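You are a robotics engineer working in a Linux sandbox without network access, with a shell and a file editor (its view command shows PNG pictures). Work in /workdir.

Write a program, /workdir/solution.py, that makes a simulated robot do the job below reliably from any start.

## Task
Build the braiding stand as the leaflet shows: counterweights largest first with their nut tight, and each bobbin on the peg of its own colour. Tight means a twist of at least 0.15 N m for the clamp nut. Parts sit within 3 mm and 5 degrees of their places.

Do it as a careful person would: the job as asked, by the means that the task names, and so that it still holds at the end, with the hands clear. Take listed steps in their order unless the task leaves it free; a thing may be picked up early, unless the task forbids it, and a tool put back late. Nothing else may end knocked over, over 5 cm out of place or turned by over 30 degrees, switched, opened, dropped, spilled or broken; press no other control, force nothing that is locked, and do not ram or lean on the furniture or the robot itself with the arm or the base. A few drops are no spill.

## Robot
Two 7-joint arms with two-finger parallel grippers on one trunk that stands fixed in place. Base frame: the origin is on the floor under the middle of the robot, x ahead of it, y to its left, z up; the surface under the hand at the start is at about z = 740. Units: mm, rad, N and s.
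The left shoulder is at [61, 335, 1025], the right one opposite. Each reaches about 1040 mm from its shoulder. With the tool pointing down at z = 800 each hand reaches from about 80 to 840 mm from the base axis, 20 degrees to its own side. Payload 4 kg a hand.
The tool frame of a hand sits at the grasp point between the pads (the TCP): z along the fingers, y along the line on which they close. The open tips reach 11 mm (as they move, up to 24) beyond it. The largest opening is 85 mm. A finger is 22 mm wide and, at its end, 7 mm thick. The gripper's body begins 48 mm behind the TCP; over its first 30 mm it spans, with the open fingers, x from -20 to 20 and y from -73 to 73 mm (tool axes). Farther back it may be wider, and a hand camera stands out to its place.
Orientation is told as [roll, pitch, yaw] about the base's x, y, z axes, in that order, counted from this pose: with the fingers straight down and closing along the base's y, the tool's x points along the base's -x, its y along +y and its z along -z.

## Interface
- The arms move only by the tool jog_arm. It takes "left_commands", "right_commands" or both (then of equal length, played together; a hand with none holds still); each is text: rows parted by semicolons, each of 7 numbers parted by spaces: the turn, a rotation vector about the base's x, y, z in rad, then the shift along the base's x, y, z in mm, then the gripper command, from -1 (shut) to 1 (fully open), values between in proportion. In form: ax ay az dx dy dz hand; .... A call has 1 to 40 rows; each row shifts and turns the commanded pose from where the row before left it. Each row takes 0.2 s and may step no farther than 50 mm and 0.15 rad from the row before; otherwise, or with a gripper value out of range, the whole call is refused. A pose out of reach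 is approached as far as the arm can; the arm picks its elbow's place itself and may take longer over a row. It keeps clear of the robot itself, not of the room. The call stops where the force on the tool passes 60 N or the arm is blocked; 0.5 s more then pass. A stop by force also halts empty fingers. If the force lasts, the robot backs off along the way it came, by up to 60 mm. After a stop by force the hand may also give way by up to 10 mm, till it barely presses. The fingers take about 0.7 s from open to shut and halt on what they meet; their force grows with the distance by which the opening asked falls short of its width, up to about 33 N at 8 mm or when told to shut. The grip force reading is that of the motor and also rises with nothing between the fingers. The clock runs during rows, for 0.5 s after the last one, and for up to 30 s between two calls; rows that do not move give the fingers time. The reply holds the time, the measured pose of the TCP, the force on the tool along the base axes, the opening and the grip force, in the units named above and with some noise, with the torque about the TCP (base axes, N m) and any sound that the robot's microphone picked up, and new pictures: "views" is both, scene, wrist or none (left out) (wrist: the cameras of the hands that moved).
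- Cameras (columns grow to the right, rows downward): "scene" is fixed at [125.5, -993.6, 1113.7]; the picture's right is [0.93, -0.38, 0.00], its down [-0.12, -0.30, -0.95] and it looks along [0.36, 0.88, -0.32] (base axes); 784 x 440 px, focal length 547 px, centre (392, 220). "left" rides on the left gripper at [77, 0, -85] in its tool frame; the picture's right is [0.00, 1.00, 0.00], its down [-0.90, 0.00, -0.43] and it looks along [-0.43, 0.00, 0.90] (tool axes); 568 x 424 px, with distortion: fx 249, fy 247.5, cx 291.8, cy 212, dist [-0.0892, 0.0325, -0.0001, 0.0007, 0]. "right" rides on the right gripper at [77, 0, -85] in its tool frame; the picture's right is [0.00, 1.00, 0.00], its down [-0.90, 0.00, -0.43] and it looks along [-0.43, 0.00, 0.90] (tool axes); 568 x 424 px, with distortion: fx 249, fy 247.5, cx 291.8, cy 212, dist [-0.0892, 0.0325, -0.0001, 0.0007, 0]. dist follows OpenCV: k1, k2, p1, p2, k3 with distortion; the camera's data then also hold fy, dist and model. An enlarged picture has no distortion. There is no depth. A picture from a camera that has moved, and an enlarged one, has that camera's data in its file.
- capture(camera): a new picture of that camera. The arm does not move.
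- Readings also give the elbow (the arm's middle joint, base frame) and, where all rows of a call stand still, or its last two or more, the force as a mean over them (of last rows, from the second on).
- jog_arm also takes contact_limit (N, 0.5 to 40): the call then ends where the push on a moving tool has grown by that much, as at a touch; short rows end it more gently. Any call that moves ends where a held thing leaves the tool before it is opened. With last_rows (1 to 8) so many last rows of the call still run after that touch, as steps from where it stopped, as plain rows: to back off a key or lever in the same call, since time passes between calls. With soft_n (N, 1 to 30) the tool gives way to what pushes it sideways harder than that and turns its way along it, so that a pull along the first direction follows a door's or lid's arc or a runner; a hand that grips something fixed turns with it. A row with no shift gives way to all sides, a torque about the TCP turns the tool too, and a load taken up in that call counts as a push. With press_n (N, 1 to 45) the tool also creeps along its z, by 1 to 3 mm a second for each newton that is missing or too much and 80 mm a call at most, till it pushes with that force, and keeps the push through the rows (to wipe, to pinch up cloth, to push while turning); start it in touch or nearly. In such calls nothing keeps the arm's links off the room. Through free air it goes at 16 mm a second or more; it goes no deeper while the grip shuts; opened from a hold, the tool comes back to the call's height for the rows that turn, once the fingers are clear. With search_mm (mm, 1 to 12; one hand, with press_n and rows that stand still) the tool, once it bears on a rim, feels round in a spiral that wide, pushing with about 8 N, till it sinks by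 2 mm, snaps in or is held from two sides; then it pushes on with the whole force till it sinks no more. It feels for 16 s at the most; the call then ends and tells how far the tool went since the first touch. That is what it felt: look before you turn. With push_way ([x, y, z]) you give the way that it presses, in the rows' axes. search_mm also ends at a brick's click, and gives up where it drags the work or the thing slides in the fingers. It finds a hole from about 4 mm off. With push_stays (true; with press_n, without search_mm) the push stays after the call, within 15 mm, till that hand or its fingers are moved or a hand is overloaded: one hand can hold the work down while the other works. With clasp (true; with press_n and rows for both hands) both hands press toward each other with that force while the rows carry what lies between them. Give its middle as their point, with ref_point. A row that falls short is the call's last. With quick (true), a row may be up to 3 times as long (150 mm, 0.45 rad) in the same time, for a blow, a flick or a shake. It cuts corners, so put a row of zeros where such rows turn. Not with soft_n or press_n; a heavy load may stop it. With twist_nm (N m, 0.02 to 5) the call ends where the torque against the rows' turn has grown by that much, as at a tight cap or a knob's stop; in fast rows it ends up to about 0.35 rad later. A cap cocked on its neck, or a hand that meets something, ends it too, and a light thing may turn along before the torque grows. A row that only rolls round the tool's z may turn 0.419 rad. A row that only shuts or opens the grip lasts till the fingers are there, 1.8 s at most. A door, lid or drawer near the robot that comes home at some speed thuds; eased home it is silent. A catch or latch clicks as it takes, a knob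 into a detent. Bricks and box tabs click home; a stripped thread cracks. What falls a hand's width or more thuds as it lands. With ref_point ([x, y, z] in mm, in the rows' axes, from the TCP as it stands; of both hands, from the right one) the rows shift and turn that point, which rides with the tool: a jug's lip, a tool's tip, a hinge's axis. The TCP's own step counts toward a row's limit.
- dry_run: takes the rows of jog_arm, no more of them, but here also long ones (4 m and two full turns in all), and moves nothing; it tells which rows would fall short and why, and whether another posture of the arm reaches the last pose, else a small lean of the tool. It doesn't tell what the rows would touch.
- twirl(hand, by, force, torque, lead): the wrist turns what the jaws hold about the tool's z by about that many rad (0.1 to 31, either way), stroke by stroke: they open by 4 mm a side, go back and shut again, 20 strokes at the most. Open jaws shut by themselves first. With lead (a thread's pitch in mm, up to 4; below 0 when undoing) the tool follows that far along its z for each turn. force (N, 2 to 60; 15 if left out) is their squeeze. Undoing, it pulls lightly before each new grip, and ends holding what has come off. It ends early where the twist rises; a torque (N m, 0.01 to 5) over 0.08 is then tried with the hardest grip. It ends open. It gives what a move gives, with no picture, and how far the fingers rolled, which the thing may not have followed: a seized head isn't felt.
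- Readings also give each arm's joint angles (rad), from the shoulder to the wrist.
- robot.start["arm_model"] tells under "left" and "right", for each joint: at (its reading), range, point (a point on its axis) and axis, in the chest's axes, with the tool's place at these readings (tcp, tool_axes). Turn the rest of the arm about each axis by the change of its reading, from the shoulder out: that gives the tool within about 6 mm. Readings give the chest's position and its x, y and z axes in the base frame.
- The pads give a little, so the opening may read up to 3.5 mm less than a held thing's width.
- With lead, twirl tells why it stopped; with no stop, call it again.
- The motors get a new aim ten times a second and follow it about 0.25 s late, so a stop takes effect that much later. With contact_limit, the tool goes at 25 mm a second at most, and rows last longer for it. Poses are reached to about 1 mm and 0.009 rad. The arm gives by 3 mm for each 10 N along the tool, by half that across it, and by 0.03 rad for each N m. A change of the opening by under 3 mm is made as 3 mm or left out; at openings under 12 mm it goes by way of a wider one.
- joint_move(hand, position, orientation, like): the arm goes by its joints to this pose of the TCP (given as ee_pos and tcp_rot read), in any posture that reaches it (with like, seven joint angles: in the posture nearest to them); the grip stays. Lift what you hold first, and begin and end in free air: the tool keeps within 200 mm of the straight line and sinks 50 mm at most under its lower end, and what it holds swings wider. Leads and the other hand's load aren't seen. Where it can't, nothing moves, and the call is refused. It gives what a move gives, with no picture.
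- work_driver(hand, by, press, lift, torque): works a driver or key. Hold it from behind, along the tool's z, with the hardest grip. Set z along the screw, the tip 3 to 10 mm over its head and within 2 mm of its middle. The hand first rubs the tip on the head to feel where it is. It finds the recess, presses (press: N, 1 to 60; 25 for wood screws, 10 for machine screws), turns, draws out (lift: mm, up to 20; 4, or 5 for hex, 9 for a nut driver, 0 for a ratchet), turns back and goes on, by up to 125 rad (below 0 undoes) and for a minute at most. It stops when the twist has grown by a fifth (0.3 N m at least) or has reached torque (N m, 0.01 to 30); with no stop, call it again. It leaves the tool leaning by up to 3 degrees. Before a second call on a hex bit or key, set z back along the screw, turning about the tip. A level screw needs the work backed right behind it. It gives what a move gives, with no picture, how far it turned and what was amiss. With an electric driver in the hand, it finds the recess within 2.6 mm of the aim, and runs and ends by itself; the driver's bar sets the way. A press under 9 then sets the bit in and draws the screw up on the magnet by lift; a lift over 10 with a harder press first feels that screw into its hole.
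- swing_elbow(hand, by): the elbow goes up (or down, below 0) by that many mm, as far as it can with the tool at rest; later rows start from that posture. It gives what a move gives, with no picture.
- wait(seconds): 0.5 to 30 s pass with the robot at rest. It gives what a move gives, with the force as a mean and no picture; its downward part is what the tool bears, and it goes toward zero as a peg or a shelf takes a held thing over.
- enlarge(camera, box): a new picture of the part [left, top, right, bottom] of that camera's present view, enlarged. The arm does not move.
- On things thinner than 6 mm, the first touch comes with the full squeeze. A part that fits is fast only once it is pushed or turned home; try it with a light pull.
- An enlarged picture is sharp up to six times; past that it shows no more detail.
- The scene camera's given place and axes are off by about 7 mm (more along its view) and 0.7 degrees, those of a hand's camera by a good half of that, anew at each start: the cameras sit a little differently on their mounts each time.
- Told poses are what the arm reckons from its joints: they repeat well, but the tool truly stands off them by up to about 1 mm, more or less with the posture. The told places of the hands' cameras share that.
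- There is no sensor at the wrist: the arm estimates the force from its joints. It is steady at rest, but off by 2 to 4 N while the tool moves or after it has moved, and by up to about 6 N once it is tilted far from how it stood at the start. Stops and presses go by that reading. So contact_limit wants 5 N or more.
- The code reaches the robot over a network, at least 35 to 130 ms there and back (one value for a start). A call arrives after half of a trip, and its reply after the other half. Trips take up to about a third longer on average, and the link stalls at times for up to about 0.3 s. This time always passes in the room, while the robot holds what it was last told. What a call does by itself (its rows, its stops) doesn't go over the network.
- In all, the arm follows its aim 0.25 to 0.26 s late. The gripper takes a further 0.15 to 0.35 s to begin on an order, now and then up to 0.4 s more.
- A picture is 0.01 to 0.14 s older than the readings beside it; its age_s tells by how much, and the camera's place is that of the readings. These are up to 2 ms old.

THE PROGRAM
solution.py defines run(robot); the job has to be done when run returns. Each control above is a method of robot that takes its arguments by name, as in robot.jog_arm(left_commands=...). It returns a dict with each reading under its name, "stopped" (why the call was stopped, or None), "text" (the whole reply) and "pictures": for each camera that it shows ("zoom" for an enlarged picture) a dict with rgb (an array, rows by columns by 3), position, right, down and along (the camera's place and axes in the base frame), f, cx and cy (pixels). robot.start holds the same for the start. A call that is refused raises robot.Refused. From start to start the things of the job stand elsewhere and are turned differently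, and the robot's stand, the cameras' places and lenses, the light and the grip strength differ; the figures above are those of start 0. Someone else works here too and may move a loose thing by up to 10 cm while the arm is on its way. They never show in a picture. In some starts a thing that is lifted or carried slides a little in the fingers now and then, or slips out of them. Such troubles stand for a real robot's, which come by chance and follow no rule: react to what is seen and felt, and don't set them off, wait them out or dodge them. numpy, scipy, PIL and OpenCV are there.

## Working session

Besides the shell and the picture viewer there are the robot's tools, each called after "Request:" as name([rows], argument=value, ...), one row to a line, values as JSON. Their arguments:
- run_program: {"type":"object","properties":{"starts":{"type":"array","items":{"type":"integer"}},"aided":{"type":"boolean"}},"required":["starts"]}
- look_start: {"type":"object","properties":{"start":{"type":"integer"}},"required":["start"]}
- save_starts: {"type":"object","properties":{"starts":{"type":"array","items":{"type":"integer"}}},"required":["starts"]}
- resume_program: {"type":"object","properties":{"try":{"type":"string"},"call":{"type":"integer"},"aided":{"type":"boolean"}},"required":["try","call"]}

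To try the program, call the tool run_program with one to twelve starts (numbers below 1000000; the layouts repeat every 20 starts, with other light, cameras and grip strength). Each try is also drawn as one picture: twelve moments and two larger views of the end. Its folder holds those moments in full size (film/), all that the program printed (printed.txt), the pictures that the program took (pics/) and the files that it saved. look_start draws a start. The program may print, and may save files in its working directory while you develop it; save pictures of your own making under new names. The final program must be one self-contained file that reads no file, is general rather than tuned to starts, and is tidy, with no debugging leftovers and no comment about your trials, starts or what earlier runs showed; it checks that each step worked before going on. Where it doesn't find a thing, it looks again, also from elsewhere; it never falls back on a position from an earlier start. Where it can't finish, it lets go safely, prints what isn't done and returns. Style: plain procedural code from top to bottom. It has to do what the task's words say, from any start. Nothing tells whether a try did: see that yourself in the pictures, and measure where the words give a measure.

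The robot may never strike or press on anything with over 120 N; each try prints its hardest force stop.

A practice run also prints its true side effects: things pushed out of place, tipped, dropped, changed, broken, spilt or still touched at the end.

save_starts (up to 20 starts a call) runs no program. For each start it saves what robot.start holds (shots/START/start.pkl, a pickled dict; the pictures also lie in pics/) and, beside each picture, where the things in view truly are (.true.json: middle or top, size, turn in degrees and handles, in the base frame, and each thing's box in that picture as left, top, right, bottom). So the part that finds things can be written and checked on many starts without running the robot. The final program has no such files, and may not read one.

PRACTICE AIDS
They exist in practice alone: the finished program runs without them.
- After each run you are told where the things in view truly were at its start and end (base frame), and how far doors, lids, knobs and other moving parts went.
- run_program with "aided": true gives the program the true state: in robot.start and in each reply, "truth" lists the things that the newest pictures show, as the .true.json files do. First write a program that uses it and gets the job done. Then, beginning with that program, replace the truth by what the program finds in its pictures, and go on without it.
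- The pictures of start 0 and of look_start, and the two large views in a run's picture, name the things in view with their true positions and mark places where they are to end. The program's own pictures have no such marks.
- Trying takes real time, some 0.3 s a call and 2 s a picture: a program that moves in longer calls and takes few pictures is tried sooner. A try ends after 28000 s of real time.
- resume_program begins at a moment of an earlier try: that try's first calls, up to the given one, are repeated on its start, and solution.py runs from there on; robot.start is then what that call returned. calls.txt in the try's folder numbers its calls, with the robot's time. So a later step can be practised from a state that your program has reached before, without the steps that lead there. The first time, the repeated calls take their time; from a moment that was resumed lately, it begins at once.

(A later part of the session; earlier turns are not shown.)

```bash
cd /workdir; cat dev/p3_world.py
```

```text
# ---------------------------------------------------------------- keeping track of the things
def list_jobs():
    """The steps in the leaflet's order. A seat is the place of the part's foot in the base's axes; the entry is how
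    far above it the part meets its rod, peg, hole or legs."""
    jobs = [(kind, kind, kind, (0, 0, 9.0 * k), ROD_HEIGHT - 9.0 * k) for k, kind in enumerate(WEIGHTS)]
    jobs += [("nut", "nut", "nut", (0, 0, 36.0), ROD_HEIGHT - 36.0)]
    jobs += [(f"leg {k + 1}", "leg", "leg", (*place, -TENON), TENON) for k, place in enumerate(LEG_PLACES)]
    jobs += [(f"rail {k + 1}", "rail", "rail", (0, y, LEG_SHOULDER - TENON), HEIGHT["leg"] - LEG_SHOULDER)
             for k, y in enumerate((42.0, -42.0))]
    jobs += [(colour + " bobbin", "bobbin", colour, (*peg_place(colour), 0.3), PEG_HEIGHT) for colour in BOBBIN_ORDER]
    jobs += [("top", "top", "top", (0, 0, HEIGHT["leg"] - TENON - SOCKET), SOCKET)]
    return [dict(zip(("name", "kind", "label", "seat", "entry"), job), turned=0.0) for job in jobs]


def has_gone(view, thing):
    """Whether the picture shows bare table where the thing was last seen."""
    kind = thing["kind"]
    if thing.get("fallen"):
        return False
    if kind == "rack":
        points = patch(-100, 100, -20, 20, RACK_HEIGHT, 20)
    elif kind == "leg":
        points = np.array([(0, 0, z) for z in range(40, 180, 15)])
    else:
        points = part_points(kind) * [0.7, 0.6 if kind == "rail" else 0.7, 0] + (HEIGHT[kind] - 2) * UP
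    points = placed_at([*thing["at"][:2], thing["yaw"]], points)
    if kind == "leg":
        wood, seen = share_at(view, "wood", points)
        return seen > 0.7 and wood < 0.15 and np.linalg.norm(view["origin"] - thing["at"]) < 500
    table, seen = share_at(view, "table", points)
    return seen > 0.7 and table > 0.5


def note_sightings(view):
    """Brings the list of loose things up to date with a picture."""
    things = [thing for thing in WORLD["loose"] if not has_gone(view, thing)]
    for part in find_parts(view):
        kind, weight = part["kind"], part["score"] ** 4
        votes = {kind: weight}
        if kind == "bobbin":
            colours = thread_votes(view, part["at"])
            votes = {colour: weight * (0.03 + count / (sum(colours.values()) + 8)) for colour, count in colours.items()}
        part["sharpness"] = weight / np.linalg.norm(view["origin"] - part["at"])
        near = {"top": 70, "rack": 60}.get(kind, 20)
        same = [thing for thing in things if apart(thing["at"], part["at"]) < near
                and (thing["kind"] == kind or not {kind, thing["kind"]} & {"top", "rack", "leg"})]
        if any(thing.get("fallen") and covers(thing, part["at"]) for thing in things):
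            continue
        if not same:
            things.append({**part, "votes": votes})
            continue
        for label, vote in votes.items():
            same[0]["votes"][label] = same[0]["votes"].get(label, 0) + vote
        if part["sharpness"] > same[0]["sharpness"]:
            same[0].update(part, yaw=same[0]["yaw"] if kind == "top" else part["yaw"])
    WORLD["loose"] = things


def share_out():
    """Gives each open step the loose thing that fits it best; returns the pairs."""
    jobs, things = WORLD["jobs"], WORLD["loose"]
    votes = np.array([[thing["votes"].get(job["label"], 0) for thing in things] for job in jobs])
    votes = votes.reshape(len(jobs), len(things))
    pairs = [(jobs[i], things[k]) for i, k in zip(*linear_sum_assignment(-np.sqrt(votes))) if votes[i, k] > 0.015]
    for job, thing in pairs:
        thing["kind"] = job["kind"]
    return pairs


def forget(thing):
    WORLD["loose"] = [other for other in WORLD["loose"] if other is not thing]


def rule_out(label):
    """Forgets that things which no step wants for this label had ever looked like it."""
    wanted = [thing for job, thing in share_out() if job["label"] == label]
    for thing in WORLD["loose"]:
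        if not any(thing is other for other in wanted):
            thing["votes"].pop(label, None)


def axes_of(thing):
    """A thing's axes: it leans toward its yaw."""
    return turn_z(thing["yaw"]) @ turn_y(thing["lean"])


def seat_of(job):
    return {"kind": job["kind"], "at": on_base(*job["seat"]), "yaw": WORLD["base"][3], "lean": 0.0,
            "entry": job["entry"], "seated": True}


def columns_of(thing):
    """A thing as upright cylinders (x, y, radius, top)."""
    kind, at, axes = thing["kind"], thing["at"], axes_of(thing)
    if kind == "rack":
        return [(*(at + x * axes[:, 0])[:2], 29, at[2] + RACK_HEIGHT) for x in np.linspace(-85, 85, 7)]
    if kind == "rail":
        return [(*place[:2], 14, place[2]) for place in at + np.linspace([-36, 0, 14], [36, 0, 14], 7) @ axes.T]
    if thing["lean"]:
        middles = at + np.linspace(0, HEIGHT[kind], 2 + int(HEIGHT[kind] / 12))[:, None] * axes[:, 2]
        return [(*place[:2], RADIUS[kind], place[2] + RADIUS[kind]) for place in middles]
    if kind == "leg":
        return [(*at[:2], 10, at[2] + LEG_SHOULDER), (*at[:2], 7, at[2] + HEIGHT[kind])]
    return [(*at[:2], RADIUS[kind], at[2] + HEIGHT[kind])]


def covers(thing, place):
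    return any(apart(column, place) < column[2] + 8 for column in columns_of(thing))


def sure_things():
    """The loose things that are surely there."""
    wanted = [thing for _, thing in share_out()]
    return [thing for thing in WORLD["loose"] if thing["score"] > 0.65 or any(thing is other for other in wanted)]


def obstacles(but=None):
    """Everything that stands on the table, but for one loose thing and the leaflet, as upright cylinders."""
    x, y, deck, _ = WORLD["base"]
    columns = [(x, y, BASE_RADIUS, deck), (x, y, 3, deck + ROD_HEIGHT)]
    columns += [(*on_base(*peg_place(colour))[:2], 4, deck + PEG_HEIGHT) for colour in PATCHES]
    for thing in [seat_of(job) for job in WORLD["built"]] + sure_things():
        columns += columns_of(thing) if thing is not but else []
    return np.array(columns)


# ---------------------------------------------------------------- planning
# A pose is (x, y, z, yaw, tilt). The yaw counts on through whole turns, as the wrist does.
def raised(pose, height):
    return pose + [0, 0, height, 0, 0]


def all_axes(poses):
    return Rotation.from_euler("ZY", poses[:, 3:], degrees=True).as_matrix() @ TOOL_DOWN


def clearance(points, poses, columns):
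    """For each pose, the least distance between these points of the tool and the cylinders or the leaflet; it is
    below zero, too, where they would dip into the table."""
    cloud = (poses[:, None, :3] + points @ all_axes(poses).transpose(0, 2, 1)).astype(np.float32)
    low, high = cloud.min(1), cloud.max(1)
    least = np.where(low[:, 2] > WORLD["table"] - 4, 40.0, -5.0)
    for x, y, radius, top in columns:
        near = (low[:, 2] < top + 40) & (np.maximum(low[:, :2] - (x, y), (x, y) - high[:, :2]).max(1) < radius + 40)
        part = cloud[near]
        gaps = np.maximum(np.hypot(part[..., 0] - x, part[..., 1] - y) - radius, part[..., 2] - top)
        least[near] = np.minimum(least[near], gaps.min(1))
    if WORLD["leaflet"] is not None:
        x, y, yaw = WORLD["leaflet"]
        back, across, up = np.moveaxis((cloud - [x, y, WORLD["table"]]) @ turn_z(yaw), 2, 0)
        sine, cosine = heading(LEAFLET_LEAN)[1::-1]
        gaps = np.max([up * cosine - back * sine, abs(across) - LEAFLET_HALF_WIDTH, up - LEAFLET_LENGTH * sine - 3], 0)
        least = np.minimum(least, gaps.min(1) - 6)
    return least


def middle_yaw(hand, place):
    """The tool's yaw at this place with the wrist in the middle of its range."""
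    return bearing(np.asarray(place)[..., :3].T - SHOULDER[hand].reshape((3,) + (1,) * (np.ndim(place) - 1))) + 180


def wall(values, start, steep, end, weight=12.0):
    """A cost that rises gently from a start, steeply near the end of a range, and is infinite beyond it."""
    cost = weight * ramp(values, start, steep) ** 2 + 150 * ramp(values, steep, end)
    return np.where(ramp(values, steep, end) < 1, cost, np.inf)


def strain(hand, poses):
    """For each pose, a cost that grows as the arm nears a limit, the trunk, or a pose that it has failed to reach."""
    fingers = all_axes(poses)[:, :, 2]
    wrist = poses[:, :3] - WRIST_BACK * fingers
    length = np.linalg.norm(wrist - SHOULDER[hand], axis=1)
    ahead = (wrist - SHOULDER[hand]) / length[:, None]
    above = UP - ahead * ahead[:, 2:]
    above /= np.linalg.norm(above, axis=1, keepdims=True)
    cosine = np.clip((length ** 2 + FOREARM ** 2 - UPPER_ARM ** 2) / (2 * length * FOREARM), -1, 1)[:, None]
    bend = np.arccos(((cosine * ahead - np.sqrt(1 - cosine ** 2) * above) * fingers).sum(1).clip(-1, 1))
    lean = np.arccos(ahead[:, 2]) - np.arcsin(FOREARM / UPPER_ARM * np.sqrt(1 - cosine[:, 0] ** 2))
    cost = (wall(length, 690, 726, 731) + wall(length, 340, 288, 280) + wall(bend, 0.6, 0.31, 0.27)
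            + wall(bend, 1.75, 1.96, 2.0) + wall(abs(poses[:, 3] - middle_yaw(hand, wrist)), 110, 172, 180)
            + wall(wrist[:, 0], 220, 150, 130) + 20 * ramp(lean, 0.25, 0)
            + 20 * ramp(-SIDE[hand] * poses[:, 1], 60, 330))
    for missed in ARM[hand]["missed"]:
        cost += 200 * ramp(way_size(poses - missed), 70, 0)
    return np.where((poses[:, 4] > LEAST_TILT - 2) & (poses[:, 4] < MOST_TILT + 2), cost, np.inf)


def grip_width(kind):
    return {"top": 60.5, "leg": 14.0}.get(kind, 2 * RADIUS[kind])


def open_gap(kind, seated=False):
    """How far the fingers open round a part: less on its seat, where its place is sure and room is scarce."""
    return grip_width(kind) + (7 if seated else 14)


def tcp_offset(kind, tilt, point, tips):
    """Where the TCP is when the tilted fingers pass a point and end at the height of tips."""
    sine, cosine = heading(tilt)[1::-1]
    return point + np.array([sine, 0, cosine]) * (tip_reach(grip_width(kind)) - (point[2] - tips) / cosine)


def upright_grasps(kind, seated, fine):
    """The ways to grip an upright part: the tool's tilt and offset against it, the turns about it, and a cost."""
    tilts = [0, 4, -4, 8, -8, 14, -14, 20, 26, 32, 39, 46, 53, 60] + fine * [2, -2, 6, -6, 11, -11, 17, -17, -22, 56]
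    tilts = [0] if kind == "nut" and seated else tilts
    places = {"nut": [(0, 0, 4, 0)], "leg": [(0, 0, 138, 0), (0, 0, 150, 6)],
              "top": [(0, 49.5, 2, 0), (0, -49.5, 2, 0)],
              "rail": [(0, 0, 1.5, 0), (6, 0, 1.5, 3), (-6, 0, 1.5, 3)],
              "bobbin": [(0, 0, 4, 0), (0, 0, 14, 3), (0, 0, 24, 9)]}.get(kind, [(0, 0, 1.2, 0)])
    turns = np.arange(0, 360, 180.0 if kind == "rail" else 5.0)
    for tilt, (ahead, aside, lowest, cost) in itertools.product(tilts, places):
        tips = lowest + 11 * abs(np.sin(np.radians(tilt)))
        point = np.array([ahead, aside, max(tips, (tips + HEIGHT[kind]) / 2)])
        yield {"tilt": tilt, "offset": tcp_offset(kind, tilt, point, tips), "turns": turns, "height": point[2],
               "cost": cost + 0.6 * abs(tilt)}


def fallen_grasps(kind, thing):
    """The same for a part that lies or leans: the fingers close across its axis."""
    heights = {"leg": (135.0, 120.0, 155.0), "nut": (11.0,)}.get(kind, (HEIGHT[kind] / 2,))
    floor = HEIGHT[kind] / 2 * heading(thing["lean"])[0] - depth_below(kind, thing["lean"])
    tilts = (0, 15, -15, 30, -30, -38, 40, 52, 60)
    for turn, tilt, height, depth in itertools.product((0, 180), tilts, heights, (12, 5)):
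        lean = thing["lean"] * heading(turn)[0]
        point, (sine, cosine) = turn_y(lean)[:, 2] * height, heading(tilt)[1::-1]
        tips = max(floor + 1.5 + 11 * abs(sine), point[2] - depth * cosine)
        yield {"tilt": tilt - lean, "offset": turn_y(-lean) @ tcp_offset(kind, tilt, point, tips),
               "turns": np.array([turn]), "height": height,
               "cost": 0.1 * abs(tilt) + 5 * ramp(tilt, -30, -40) + 12 - depth + 0.2 * abs(height - heights[0])}


def pose_costs(hand, thing, poses, rise, columns):
    """What each pose costs in room and reach, with the fingers open round a thing."""
    costs = (strain(hand, poses) + strain(hand, raised(poses, rise))) / 2
    good = np.isfinite(costs)
    if good.any():
        higher = columns[columns[:, 3] > min(thing["at"][2] + 1, poses[:, 2].min() - 20)]
        points = hand_points(open_gap(thing["kind"], thing.get("seated")), 9)
        costs[good] += wall(clearance(points, poses[good], higher), 14, 1, -2, 55)
    return costs


def grasp_costs(hand, grasp, thing, turns, rise, columns):
    """The tool's poses for a grasp at each turn against the thing's yaw, and what each costs."""
    middle = middle_yaw(hand, thing["at"])
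    yaws, leans = middle + wrap(thing["yaw"] + turns - middle), thing["lean"] * np.cos(np.radians(turns))
    places = thing["at"] + Rotation.from_euler("ZY", np.c_[yaws, leans], degrees=True).apply(grasp["offset"])
    poses = np.c_[places, yaws, grasp["tilt"] + leans]
    return poses, pose_costs(hand, thing, poses, rise, columns)


def lift_height(kind):
    return 24 + SLACK[kind]


def hover_height(goal):
    """How far above its goal a part is brought, and looked at, before it is lowered."""
    return goal["entry"] + HOVER + SLACK[goal["kind"]]


def grip_on(thing, position, axes):
    """A thing's place in the frame of a tool that grips it; the pads square it to themselves."""
    part = axes.T @ axes_of(thing)
    square = Rotation.align_vectors([part[:, 2] * [1, 0, 1]], [part[:, 2]])[0].as_matrix()
    return {"kind": thing["kind"], "foot": (thing["at"] - position) @ axes, "axes": square @ part, "looks": None}


def best_grasp(thing, goal, hands, columns, fine=False):
    """The cheapest grasp, with the poses in which it picks the thing up and puts it at the goal, or None."""
    kind, best = thing["kind"], {"cost": np.inf}
    grasps = fallen_grasps(kind, thing) if thing["lean"] else upright_grasps(kind, goal["seated"], fine)
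    turns = np.arange(0, 360, 180.0 if kind == "rail" or goal["lean"] else 2.5 if fine else 5.0)
    for grasp, hand in itertools.product(sorted(grasps, key=lambda grasp: grasp["cost"]), hands):
        if grasp["cost"] > best["cost"]:
            break
        puts, put_costs = grasp_costs(hand, grasp, goal, turns, hover_height(goal), columns)
        if grasp["cost"] + put_costs.min() >= best["cost"]:
            continue
        picks, pick_costs = grasp_costs(hand, grasp, thing, grasp["turns"], LOOK_HEIGHT, columns)
        change = abs(picks - pose_now(hand)) @ [0.01, 0.01, 0, 0.02, 0.1]
        pick_costs += change + 6 * ramp(change, 0.3, 0.8)
        costs = grasp["cost"] + pick_costs[:, None] + put_costs + 0.015 * abs(picks[:, None, 3] - puts[:, 3])
        if kind == "top" and goal["seated"]:
            costs[wrap(grasp["turns"][:, None] - turns, 180) != 0] = np.inf
        i, k = np.unravel_index(costs.argmin(), costs.shape)
        if costs[i, k] < best["cost"]:
            best = {"hand": hand, "grasp": grasp, "pick": picks[i], "put": puts[k], "cost": costs[i, k], "goal": goal}
    if best["cost"] > 110 and goal["seated"] and not fine:
        return best_grasp(thing, goal, hands, columns, True)
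    return best if "hand" in best else None


def plan_move(thing, goal, hands=tuple(SIDE)):
    """The best way for one hand to take a loose thing to a goal, or None."""
    columns = obstacles(thing)
    while plan := best_grasp(thing, goal, hands, columns):
        held = grip_on(thing, plan["pick"][:3], tool_axes(*plan["pick"][3:]))
        start, end = raised(plan["pick"], lift_height(held["kind"])), raised(plan["put"], hover_height(goal))
        if plan_route(plan["hand"], start, end, grip_width(held["kind"]), held, columns):
            return plan
        hands = [hand for hand in hands if hand != plan["hand"]]
    return None


def table_goals(kind, lean, yaw, columns):
    """Free places on the table where a part may be set down, upright or lying, the handiest first."""
    spots = np.array([(WORLD["edge"] + x, y, WORLD["table"]) for x in range(40, 340, 20) for y in range(-480, 481, 20)])
    room = (np.linalg.norm(spots[:, None, :2] - columns[:, :2], axis=2) - columns[:, 2]).min(1)
    room = np.minimum(room, spots[:, 0] - WORLD["edge"] - 15)
    room -= max(RADIUS[kind], 47 * (kind == "rail"), HEIGHT[kind] / 2 * bool(lean))
    costs = 0.4 * abs(spots[:, 1]) + 0.3 * abs(spots[:, 0] - 400) - 4 * np.minimum(room, 60)
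    costs[room < 5] = np.inf
    offset = RADIUS[kind] * UP - HEIGHT[kind] / 2 * heading(yaw) if lean else 0
    goals = []
    while len(goals) < 6 and np.isfinite(costs.min()):
        spot = spots[costs.argmin()]
        goals.append({"kind": kind, "at": spot + offset, "yaw": yaw, "lean": lean, "entry": 12.0, "seated": False})
        costs[np.linalg.norm(spots - spot, axis=1) < 70] = np.inf
    return goals


def plan_step(job, things):
    """How to bring one of the things to its seat or, failing that, to a stop on the table on the way there."""
    kind, seat = job["kind"], seat_of(job)
    things = [thing for thing in things if thing.get("fallen")][:1] or things
    plan, thing = None, things[0]
    if not thing["lean"] or kind == "leg":
        plans = [(plan_move(other, seat), other) for other in things]
        plan, thing = min(plans, key=lambda pair: pair[0]["cost"] if pair[0] else np.inf)
        if plan and (plan["cost"] < 75 or kind == "leg" or thing.get("set down")):
            return plan, thing
    for lean, yaw in [(0.0, 0.0)] * (kind != "leg") + [(90.0, yaw) for yaw in (180.0, 120.0, 240.0) if thing["lean"]]:
        for stop in table_goals(kind, lean, yaw, obstacles(thing)):
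            first = plan_move(thing, stop)
            if first and thing["lean"] and kind != "leg":
                return first, thing
            second = first and plan_move(stop, seat)
            if second and (plan is None or max(first["cost"], second["cost"]) + 25 < plan["cost"]):
                return first, thing
            if second:
                break
    if plan is None:
        raise Trouble(f"no hand can bring the {job['name']} to its place")
    return plan, thing


def carried_points(gap, held):
    """Points on a hand and on what it holds, be that in its place or slid down."""
    if held is None:
        return hand_points(gap, 12)
    part = part_points(held["kind"])
    slid = part[part[:, 2] == 0] - SLACK[held["kind"]] * UP
    return np.vstack([hand_points(gap, 12), held["foot"] + np.vstack([part, slid]) @ held["axes"].T])


def way_size(change):
    """How far apart two poses are, a degree counting for 1.6 mm."""
    return np.hypot(np.linalg.norm(change[..., :3], axis=-1), 1.6 * np.linalg.norm(change[..., 3:], axis=-1))


def possible_ways(hand, start, goal):
    """Ways between two poses: straight, over the things at several levels, drawn in, and round the base."""
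    def at(place, level, share):
        return np.array([*place[:2], level, *(start + share * (goal - start))[3:]])

    def drawn_in(pose, pull):
        inward = np.array([440, SIDE[hand] * 150]) - pose[:2]
        return pose[:2] + inward * min(1, pull / (np.linalg.norm(inward) + 1e-6))

    def from_base(radius, angle):
        return WORLD["base"][:2] + radius * heading(angle)[:2]

    ways = [[start, goal]]
    for rise in (0, 25, 50, 90, 140, 200, 270):
        level = max(start[2], goal[2]) + rise
        up, over = at(start, level, 0), at(goal, level, 1)
        for first, last in itertools.product((0, 70, 160, 280), repeat=2):
            middle = [at(drawn_in(start, first), level, 0), at(drawn_in(goal, last), level, 1)]
            ways.append([start, *middle, goal])
            if first or last:
                ways += [[start, up, *middle, over, goal], [start, raised(start, 25), *middle, raised(goal, 25), goal]]
        outside = [from_base(max(185, apart(end, WORLD["base"])), bearing(end[:2] - WORLD["base"][:2]))
                   for end in (start, goal)]
        detours = [[at(from_base(radius, angle), level, 0.5)] for radius in (190, 260) for angle in range(60, 301, 30)]
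        for vias in [[]] + detours if rise < 100 else []:
            ways.append([start, up, at(outside[0], level, 0), *vias, at(outside[1], level, 1), over, goal])
    return [np.array(way) for way in ways]


def plan_route(hand, start, goal, gap, held, columns):
    """The corners of a short way that keeps clear of the things, within reach, and low with a load; or None."""
    def effort(way):
        heights = np.maximum((way[1:, 2] + way[:-1, 2]) / 2 - max(start[2], goal[2]), 0)
        return (way_size(np.diff(way, axis=0)) * (1 + (held is not None) * heights / 100)).sum()

    points, ends = carried_points(gap, held), np.array([start, goal])
    end_room, best, best_cost = clearance(points, ends, columns), None, np.inf
    for way in sorted(possible_ways(hand, start, goal), key=effort):
        if effort(way) > best_cost:
            break
        poses = np.vstack([np.linspace(a, b, 2 + int(way_size(b - a) / 14))[1:] for a, b in zip(way, way[1:])])
        needed = np.minimum((end_room - 3 + 0.1 * way_size((poses[:, None] - ends) * [1, 1, 0, 1, 1])).min(1), 3)
        cost = effort(way) + strain(hand, poses[min(2, len(poses) - 1):]).mean() * 5
        for share in range(min(3, len(poses))):
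            if cost < best_cost:
                room = clearance(points, poses[share::3], columns)
                cost += 100 * (ramp(room, 24, 0) ** 2).sum() if (room > needed[share::3]).all() else np.inf
        if cost < best_cost:
            best, best_cost = way, cost
    return None if best is None else [b for a, b in zip(best, best[1:]) if way_size(b - a) > 0.01] or [goal]


def best_look(place, distance, earlier=()):
    """A hand and a pose in which its camera has a place in clear sight, from another side than in earlier views."""
    columns, sight, options = obstacles(), turn_y(-14)[:, 2], []
    for hand, length in itertools.product(SIDE, (distance, distance + 60, distance + 140)):
        poses = np.array([(0, 0, 0, middle_yaw(hand, place) + twist, tilt)
                          for twist in range(-150, 151, 30) for tilt in (-15, 0, 15, 30, 45)], float)
        poses[:, :3] = place - all_axes(poses) @ (CAMERA_AT + length * sight)
        line = CAMERA_AT + np.linspace(0, length - 40, 25)[:, None] * sight
        costs = strain(hand, poses) + 0.2 * length + 0.01 * way_size(poses - pose_now(hand)) + 0.1 * abs(poses[:, 4])
        costs += 40 * ramp(clearance(line, poses, columns[columns[:, 3] > place[2] + 10]), 20, 0)
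        costs[clearance(hand_points(85, 12), poses, columns) < 15] = np.inf
        for view in earlier:
            before = (place - view["origin"]) / np.linalg.norm(place - view["origin"])
            costs += 70 * ramp(all_axes(poses) @ sight @ before, 0.7, 1.0) + 10 * (hand != view["hand"])
        options.append((costs.min(), hand, poses[costs.argmin()]))
    cost, hand, pose = min(options, key=lambda option: option[0])
    if not np.isfinite(cost):
        raise Trouble(f"no hand can look at {np.round(place)}")
    return hand, pose
```

```bash
cd /workdir; cat dev/p4_motion.py
```

```text
# ---------------------------------------------------------------- moving
def noted(reply):
    WORLD["reply"] = reply
    return reply


def tool_now(hand):
    return measured_tool(WORLD["reply"], hand)


def pose_now(hand):
    position, axes = tool_now(hand)
    roll = np.degrees(WORLD["reply"][hand + "_joint angles"][6])
    about = middle_yaw(hand, position - WRIST_BACK * axes[:, 2]) - SIDE[hand] * roll
    yaw = about + wrap(bearing(axes[:, 1]) - 90 - about)
    return np.array([*position, yaw, np.degrees(np.arctan2(-axes[:, 2] @ heading(yaw), -axes[2, 2]))])


def rows_through(hand, corners, step, turn_step=8.2):
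    """Rows (turn and shift) from where the tool stands through these poses, with a pause at each corner."""
    start, axes, rows = pose_now(hand), tool_now(hand)[1], []
    askew = Rotation.from_matrix(axes @ tool_axes(*start[3:]).T).as_rotvec()
    for corner in corners:
        change = corner - start
        turn = np.hypot(*change[3:]) + np.degrees(np.linalg.norm(askew))
        count = 1 + int(max(np.linalg.norm(change[:3]) / step, turn / turn_step))
        rows += [np.zeros(6)] if rows else []
        for share in np.arange(1, count + 1) / count:
            ahead = Rotation.from_rotvec(askew * (1 - share)).as_matrix() @ tool_axes(*(start + share * change)[3:])
            rows.append(np.r_[Rotation.from_matrix(ahead @ axes.T).as_rotvec(), change[:3] / count])
            axes = ahead
        start, askew = corner, np.zeros(3)
    return rows


def commands(hand, rows):
    grip = ARM[hand]["gap"] / 42.5 - 1
    return {hand + "_commands": "; ".join(" ".join(f"{value:.5f}" for value in (*row, grip)) for row in rows)}


def play(robot, hand, rows, views="none", **options):
    """Plays rows with the hand's present grip, up to the first stop; returns the last reply."""
    for first in range(0, len(rows), 40):
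        reply = noted(robot.jog_arm(**commands(hand, rows[first:first + 40]), **options,
                                    views=views if first + 40 >= len(rows) else "none"))
        if reply["stopped"]:
            break
    held = ARM[hand]["held"]
    if held is not None and reply[hand + "_finger_gap"] < grip_width(held["kind"]) - 6:
        ARM[hand]["held"], WORLD["last seen"] = None, tool_now(hand)[0]
        raise Trouble(f"the {held['kind']} has left the fingers")
    return reply


def move(robot, hand, corners, step=48.0, rest=0, **options):
    """Moves through poses and checks that the tool got there."""
    step = step if ARM[hand]["held"] is None else min(step, 24.0)
    for way in (corners, corners[-1:]):
        reply = play(robot, hand, rows_through(hand, way, step) + [np.zeros(6)] * rest, **options)
        miss = pose_now(hand) - corners[-1]
        distance = np.linalg.norm(miss[:3])
        if not reply["stopped"] and distance < 6 and abs(wrap(miss[3:])).max() < 5:
            return reply
        if reply["stopped"] or distance > 30:
            break
    if not reply["stopped"]:
        ARM[hand]["missed"].append(corners[-1])
    raise Trouble(f"the {hand} arm stopped {distance:.0f} mm short: {reply['stopped']}")


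def shift(robot, hand, by, step=25.0, **options):
    """Shifts the tool without turning it."""
    count = 1 + int(np.linalg.norm(by) / step)
    return play(robot, hand, [np.r_[0, 0, 0, np.divide(by, count)]] * count + [np.zeros(6)], **options)


def set_gap(robot, hand, gap, views="none"):
    """Opens or shuts the fingers and returns the opening that they reach."""
    ARM[hand]["gap"] = gap
    return play(robot, hand, [np.zeros(6)], views)[hand + "_finger_gap"]


def settle_arm(robot, hand, pose):
    """Takes the arm by its joints to a pose in free air, with the elbow up and the wrist unwound."""
    middle = middle_yaw(hand, pose)
    first, last = -SIDE[hand] * np.radians([middle - 180, pose[3] - middle])
    like = [first - 0.15, 0.4, -0.25, 1.3, 0.1, 1.4, last]
    orientation = Rotation.from_matrix(tool_axes(*pose[3:]) @ TOOL_DOWN).as_euler("xyz")
    noted(robot.joint_move(hand=hand, position=list(pose[:3]), orientation=list(orientation), like=like))


def is_twisted(hand):
    """Whether the elbow has wandered so far round that a joint may soon meet its end."""
    angles = WORLD["reply"][hand + "_joint angles"]
    return angles[1] < -0.05 or abs(angles[2]) > 1.35


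def falls_short(robot, hand, corners):
    reply = robot.dry_run(**commands(hand, rows_through(hand, corners, 250, 50)[:40]))
    return bool(reply.get(hand + " hand would fall short"))


def route_to(hand, goal):
    way = plan_route(hand, pose_now(hand), goal, WORLD["reply"][hand + "_finger_gap"], ARM[hand]["held"], obstacles())
    if way is None:
        raise Trouble(f"the {hand} arm has no free way to {np.round(goal[:3])}")
    return way


def park(robot, hand):
    """Takes a hand out of the other's way and sets its arm straight."""
    if np.linalg.norm(pose_now(hand) - HOME[hand]) > 30:
        way = route_to(hand, HOME[hand])
        if falls_short(robot, hand, way):
            noted(robot.swing_elbow(hand=hand, by=150))
        move(robot, hand, way)
    if is_twisted(hand):
        settle_arm(robot, hand, HOME[hand])


def make_room(robot, hand):
    """Gets a hand ready for work: the other one aside and its own arm straight."""
    park(robot, OTHER[hand])
    if is_twisted(hand):
        park(robot, hand)


def travel(robot, hand, pose, onward=()):
    """Goes to a pose round the things in the way, in a posture that reaches the onward poses too."""
    way = route_to(hand, pose)
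    if falls_short(robot, hand, [*way, *onward]):
        noted(robot.swing_elbow(hand=hand, by=150))
        if falls_short(robot, hand, [*way, *onward]):
            park(robot, hand)
            settle_arm(robot, hand, HOME[hand])
            way = route_to(hand, pose)
    move(robot, hand, way)


def picture_of(reply, hand):
    return make_view(reply, hand, reply["pictures"][hand])


def look_from(robot, hand, pose, onward=()):
    """Goes to a pose and takes a picture there with the hand's camera; empty fingers open out of its sight."""
    if ARM[hand]["held"] is None:
        make_room(robot, hand)
    travel(robot, hand, pose, onward)
    set_gap(robot, hand, 85.0 if ARM[hand]["held"] is None else 0.0, "wrist")
    return picture_of(WORLD["reply"], hand)


def glance_from(robot, hand, pose):
    """The same, straight through free air."""
    return picture_of(move(robot, hand, [pose], rest=2, views="wrist"), hand)


# ---------------------------------------------------------------- looking round
def calibration_poses(hand):
    """Four poses that look at the base from all round."""
    poses = []
    for twist, tilt in ((-140, -10), (-60, 14), (30, 18), (115, -5)):
        yaw = middle_yaw(hand, WORLD["base"]) - SIDE[hand] * twist
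        pose = np.array([*(WORLD["base"][:3] - tool_axes(yaw, tilt) @ [-17, 0, 184]), yaw, tilt])
        pose[2] = max(pose[2], WORLD["table"] + 215)
        while not strain(hand, pose[None])[0] < 25 and pose[0] > 300:
            pose[:2] += 5 * heading(middle_yaw(hand, pose))[:2]
        poses.append(pose)
    return poses


def calibrate(hand, views):
    """Finds how the hand's camera sits on its mount, together with the base's pose."""
    guess = [*WORLD["base"][:2], WORLD["table"] + BASE_HEIGHT, WORLD["base"][3], 0, 0, 0, 0, 0, 0]
    numbers, on_edge, _ = fit_outline(views, lambda numbers, _: base_outline(numbers[:4]), guess,
                                      [30, 30, 0.02, 10, 8, 8, 8, 12, 12, 12], (14, 9, 6, 4, 2.5),
                                      lambda numbers, view: mounted(view, numbers[4:]))
    if on_edge < 0.6:
        raise Trouble(f"the {hand} camera's pictures do not fit the base")
    WORLD["base"] = numbers[:4]
    ARM[hand].update(mount=numbers[4:], calibrated=True)


def survey_pose(hand, x, y, tilt):
    place = np.array([x, SIDE[hand] * y, WORLD["table"] + 345])
    return np.array([*place, 180 + SIDE[hand] * 8, tilt])


def survey(robot):
    """Unwinds both arms, finds the base, calibrates both cameras on it and lists what lies on the table."""
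    views = []
    for hand in SIDE:
        play(robot, hand, rows_through(hand, [raised(pose_now(hand), WORLD["table"] + 360 - pose_now(hand)[2])], 48))
    for hand in sorted(SIDE, key=lambda hand: -abs(pose_now(hand)[1])):
        settle_arm(robot, hand, HOME[hand])
    for hand in SIDE:
        views += [glance_from(robot, hand, survey_pose(hand, *spot)) for spot in SURVEY_SPOTS[:2]]
        move(robot, hand, [HOME[hand]])
    WORLD["base"] = find_base(views)
    for hand, spot in [(hand, spot) for spot in SURVEY_SPOTS[2:] for hand in SIDE]:
        if WORLD["base"] is None:
            views.append(glance_from(robot, hand, survey_pose(hand, *spot)))
            move(robot, hand, [HOME[hand]])
            WORLD["base"] = find_base(views)
    if WORLD["base"] is None:
        raise Trouble("the base is not in sight")
    for hand in SIDE:
        poses = calibration_poses(hand)
        move(robot, hand, [raised(poses[0], 60)])
        views += [glance_from(robot, hand, pose) for pose in poses]
        move(robot, hand, [raised(poses[-1], 40), HOME[hand]])
        settle_arm(robot, hand, HOME[hand])
        calibrate(hand, [view for view in views if view["hand"] == hand])
    views = [picture_of(view["reply"], view["hand"]) for view in views]
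    WORLD.update(leaflet=find_leaflet(views), edge=find_table_edge(views))
    for view in views:
        note_sightings(view)


def known_things():
    return [seat_of(job) for job in WORLD["built"]] + sure_things()


def look_closely(robot, job, place):
    """Looks from two or three sides at a place where a part may have fallen; returns the part if it is there."""
    views, thing = [], {"score": 0.0}
    while len(views) < 3 and thing["score"] < 0.6:
        views.append(unexplained(look_from(robot, *best_look(place, 215, views)), job, known_things()))
        if len(views) > 1:
            thing = fit_fallen(views, job["kind"], place, obstacles())
            continue
        near = [other for other in stray_places(views[0], job) if apart(other, place) < 40 + HEIGHT[job["kind"]] / 4]
        if not near:
            break
        place = near[0]
    return thing if thing["score"] > 0.45 else None


def seek_fallen(robot, job, view):
    """Follows up what a wide view shows of a part that may have fallen, and notes the part if it is found."""
    def visits(place):
        return sum(apart(place, other) < 30 for other in WORLD["searched"])

    places = [place for place in stray_places(unexplained(view, job, known_things()), job) if visits(place) < 4]
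    for place in sorted(places, key=visits)[:3]:
        WORLD["searched"].append(place)
        thing = look_closely(robot, job, place)
        if thing:
            for other in WORLD["loose"]:
                if other["score"] < 0.65 and covers(thing, other["at"]):
                    forget(other)
            WORLD["loose"].append({**thing, "sharpness": np.inf, "votes": {job["label"]: 2.0}, "fallen": True})
            return


def loose_parts(robot, job):
    """The loose things that may serve for a step. While one is missing, it is sought where it was last seen, and then
    all over the table."""
    def found(least=0.0):
        return [thing for other, thing in share_out() if other["label"] == label and thing["votes"][label] > least]

    label, views = job["label"], []
    needed = sum(other["label"] == label for other in WORLD["jobs"])
    spots = [(hand, survey_pose(hand, *spot)) for spot in SURVEY_SPOTS for hand in SIDE]
    for spot in [None, None] * (WORLD["last seen"] is not None) + spots:
        if len(found(0.1 if views and spot is None else 0.0)) >= needed:
            break
        spot = spot or best_look(np.array([*WORLD["last seen"][:2], WORLD["table"] + 20]), 300, views)
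        views.append(look_from(robot, *spot))
        note_sightings(views[-1])
        if len(found(0.1)) < needed:
            seek_fallen(robot, job, views[-1])
    if not found():
        raise Trouble(f"the {job['name']} is not in sight")
    return found()
```

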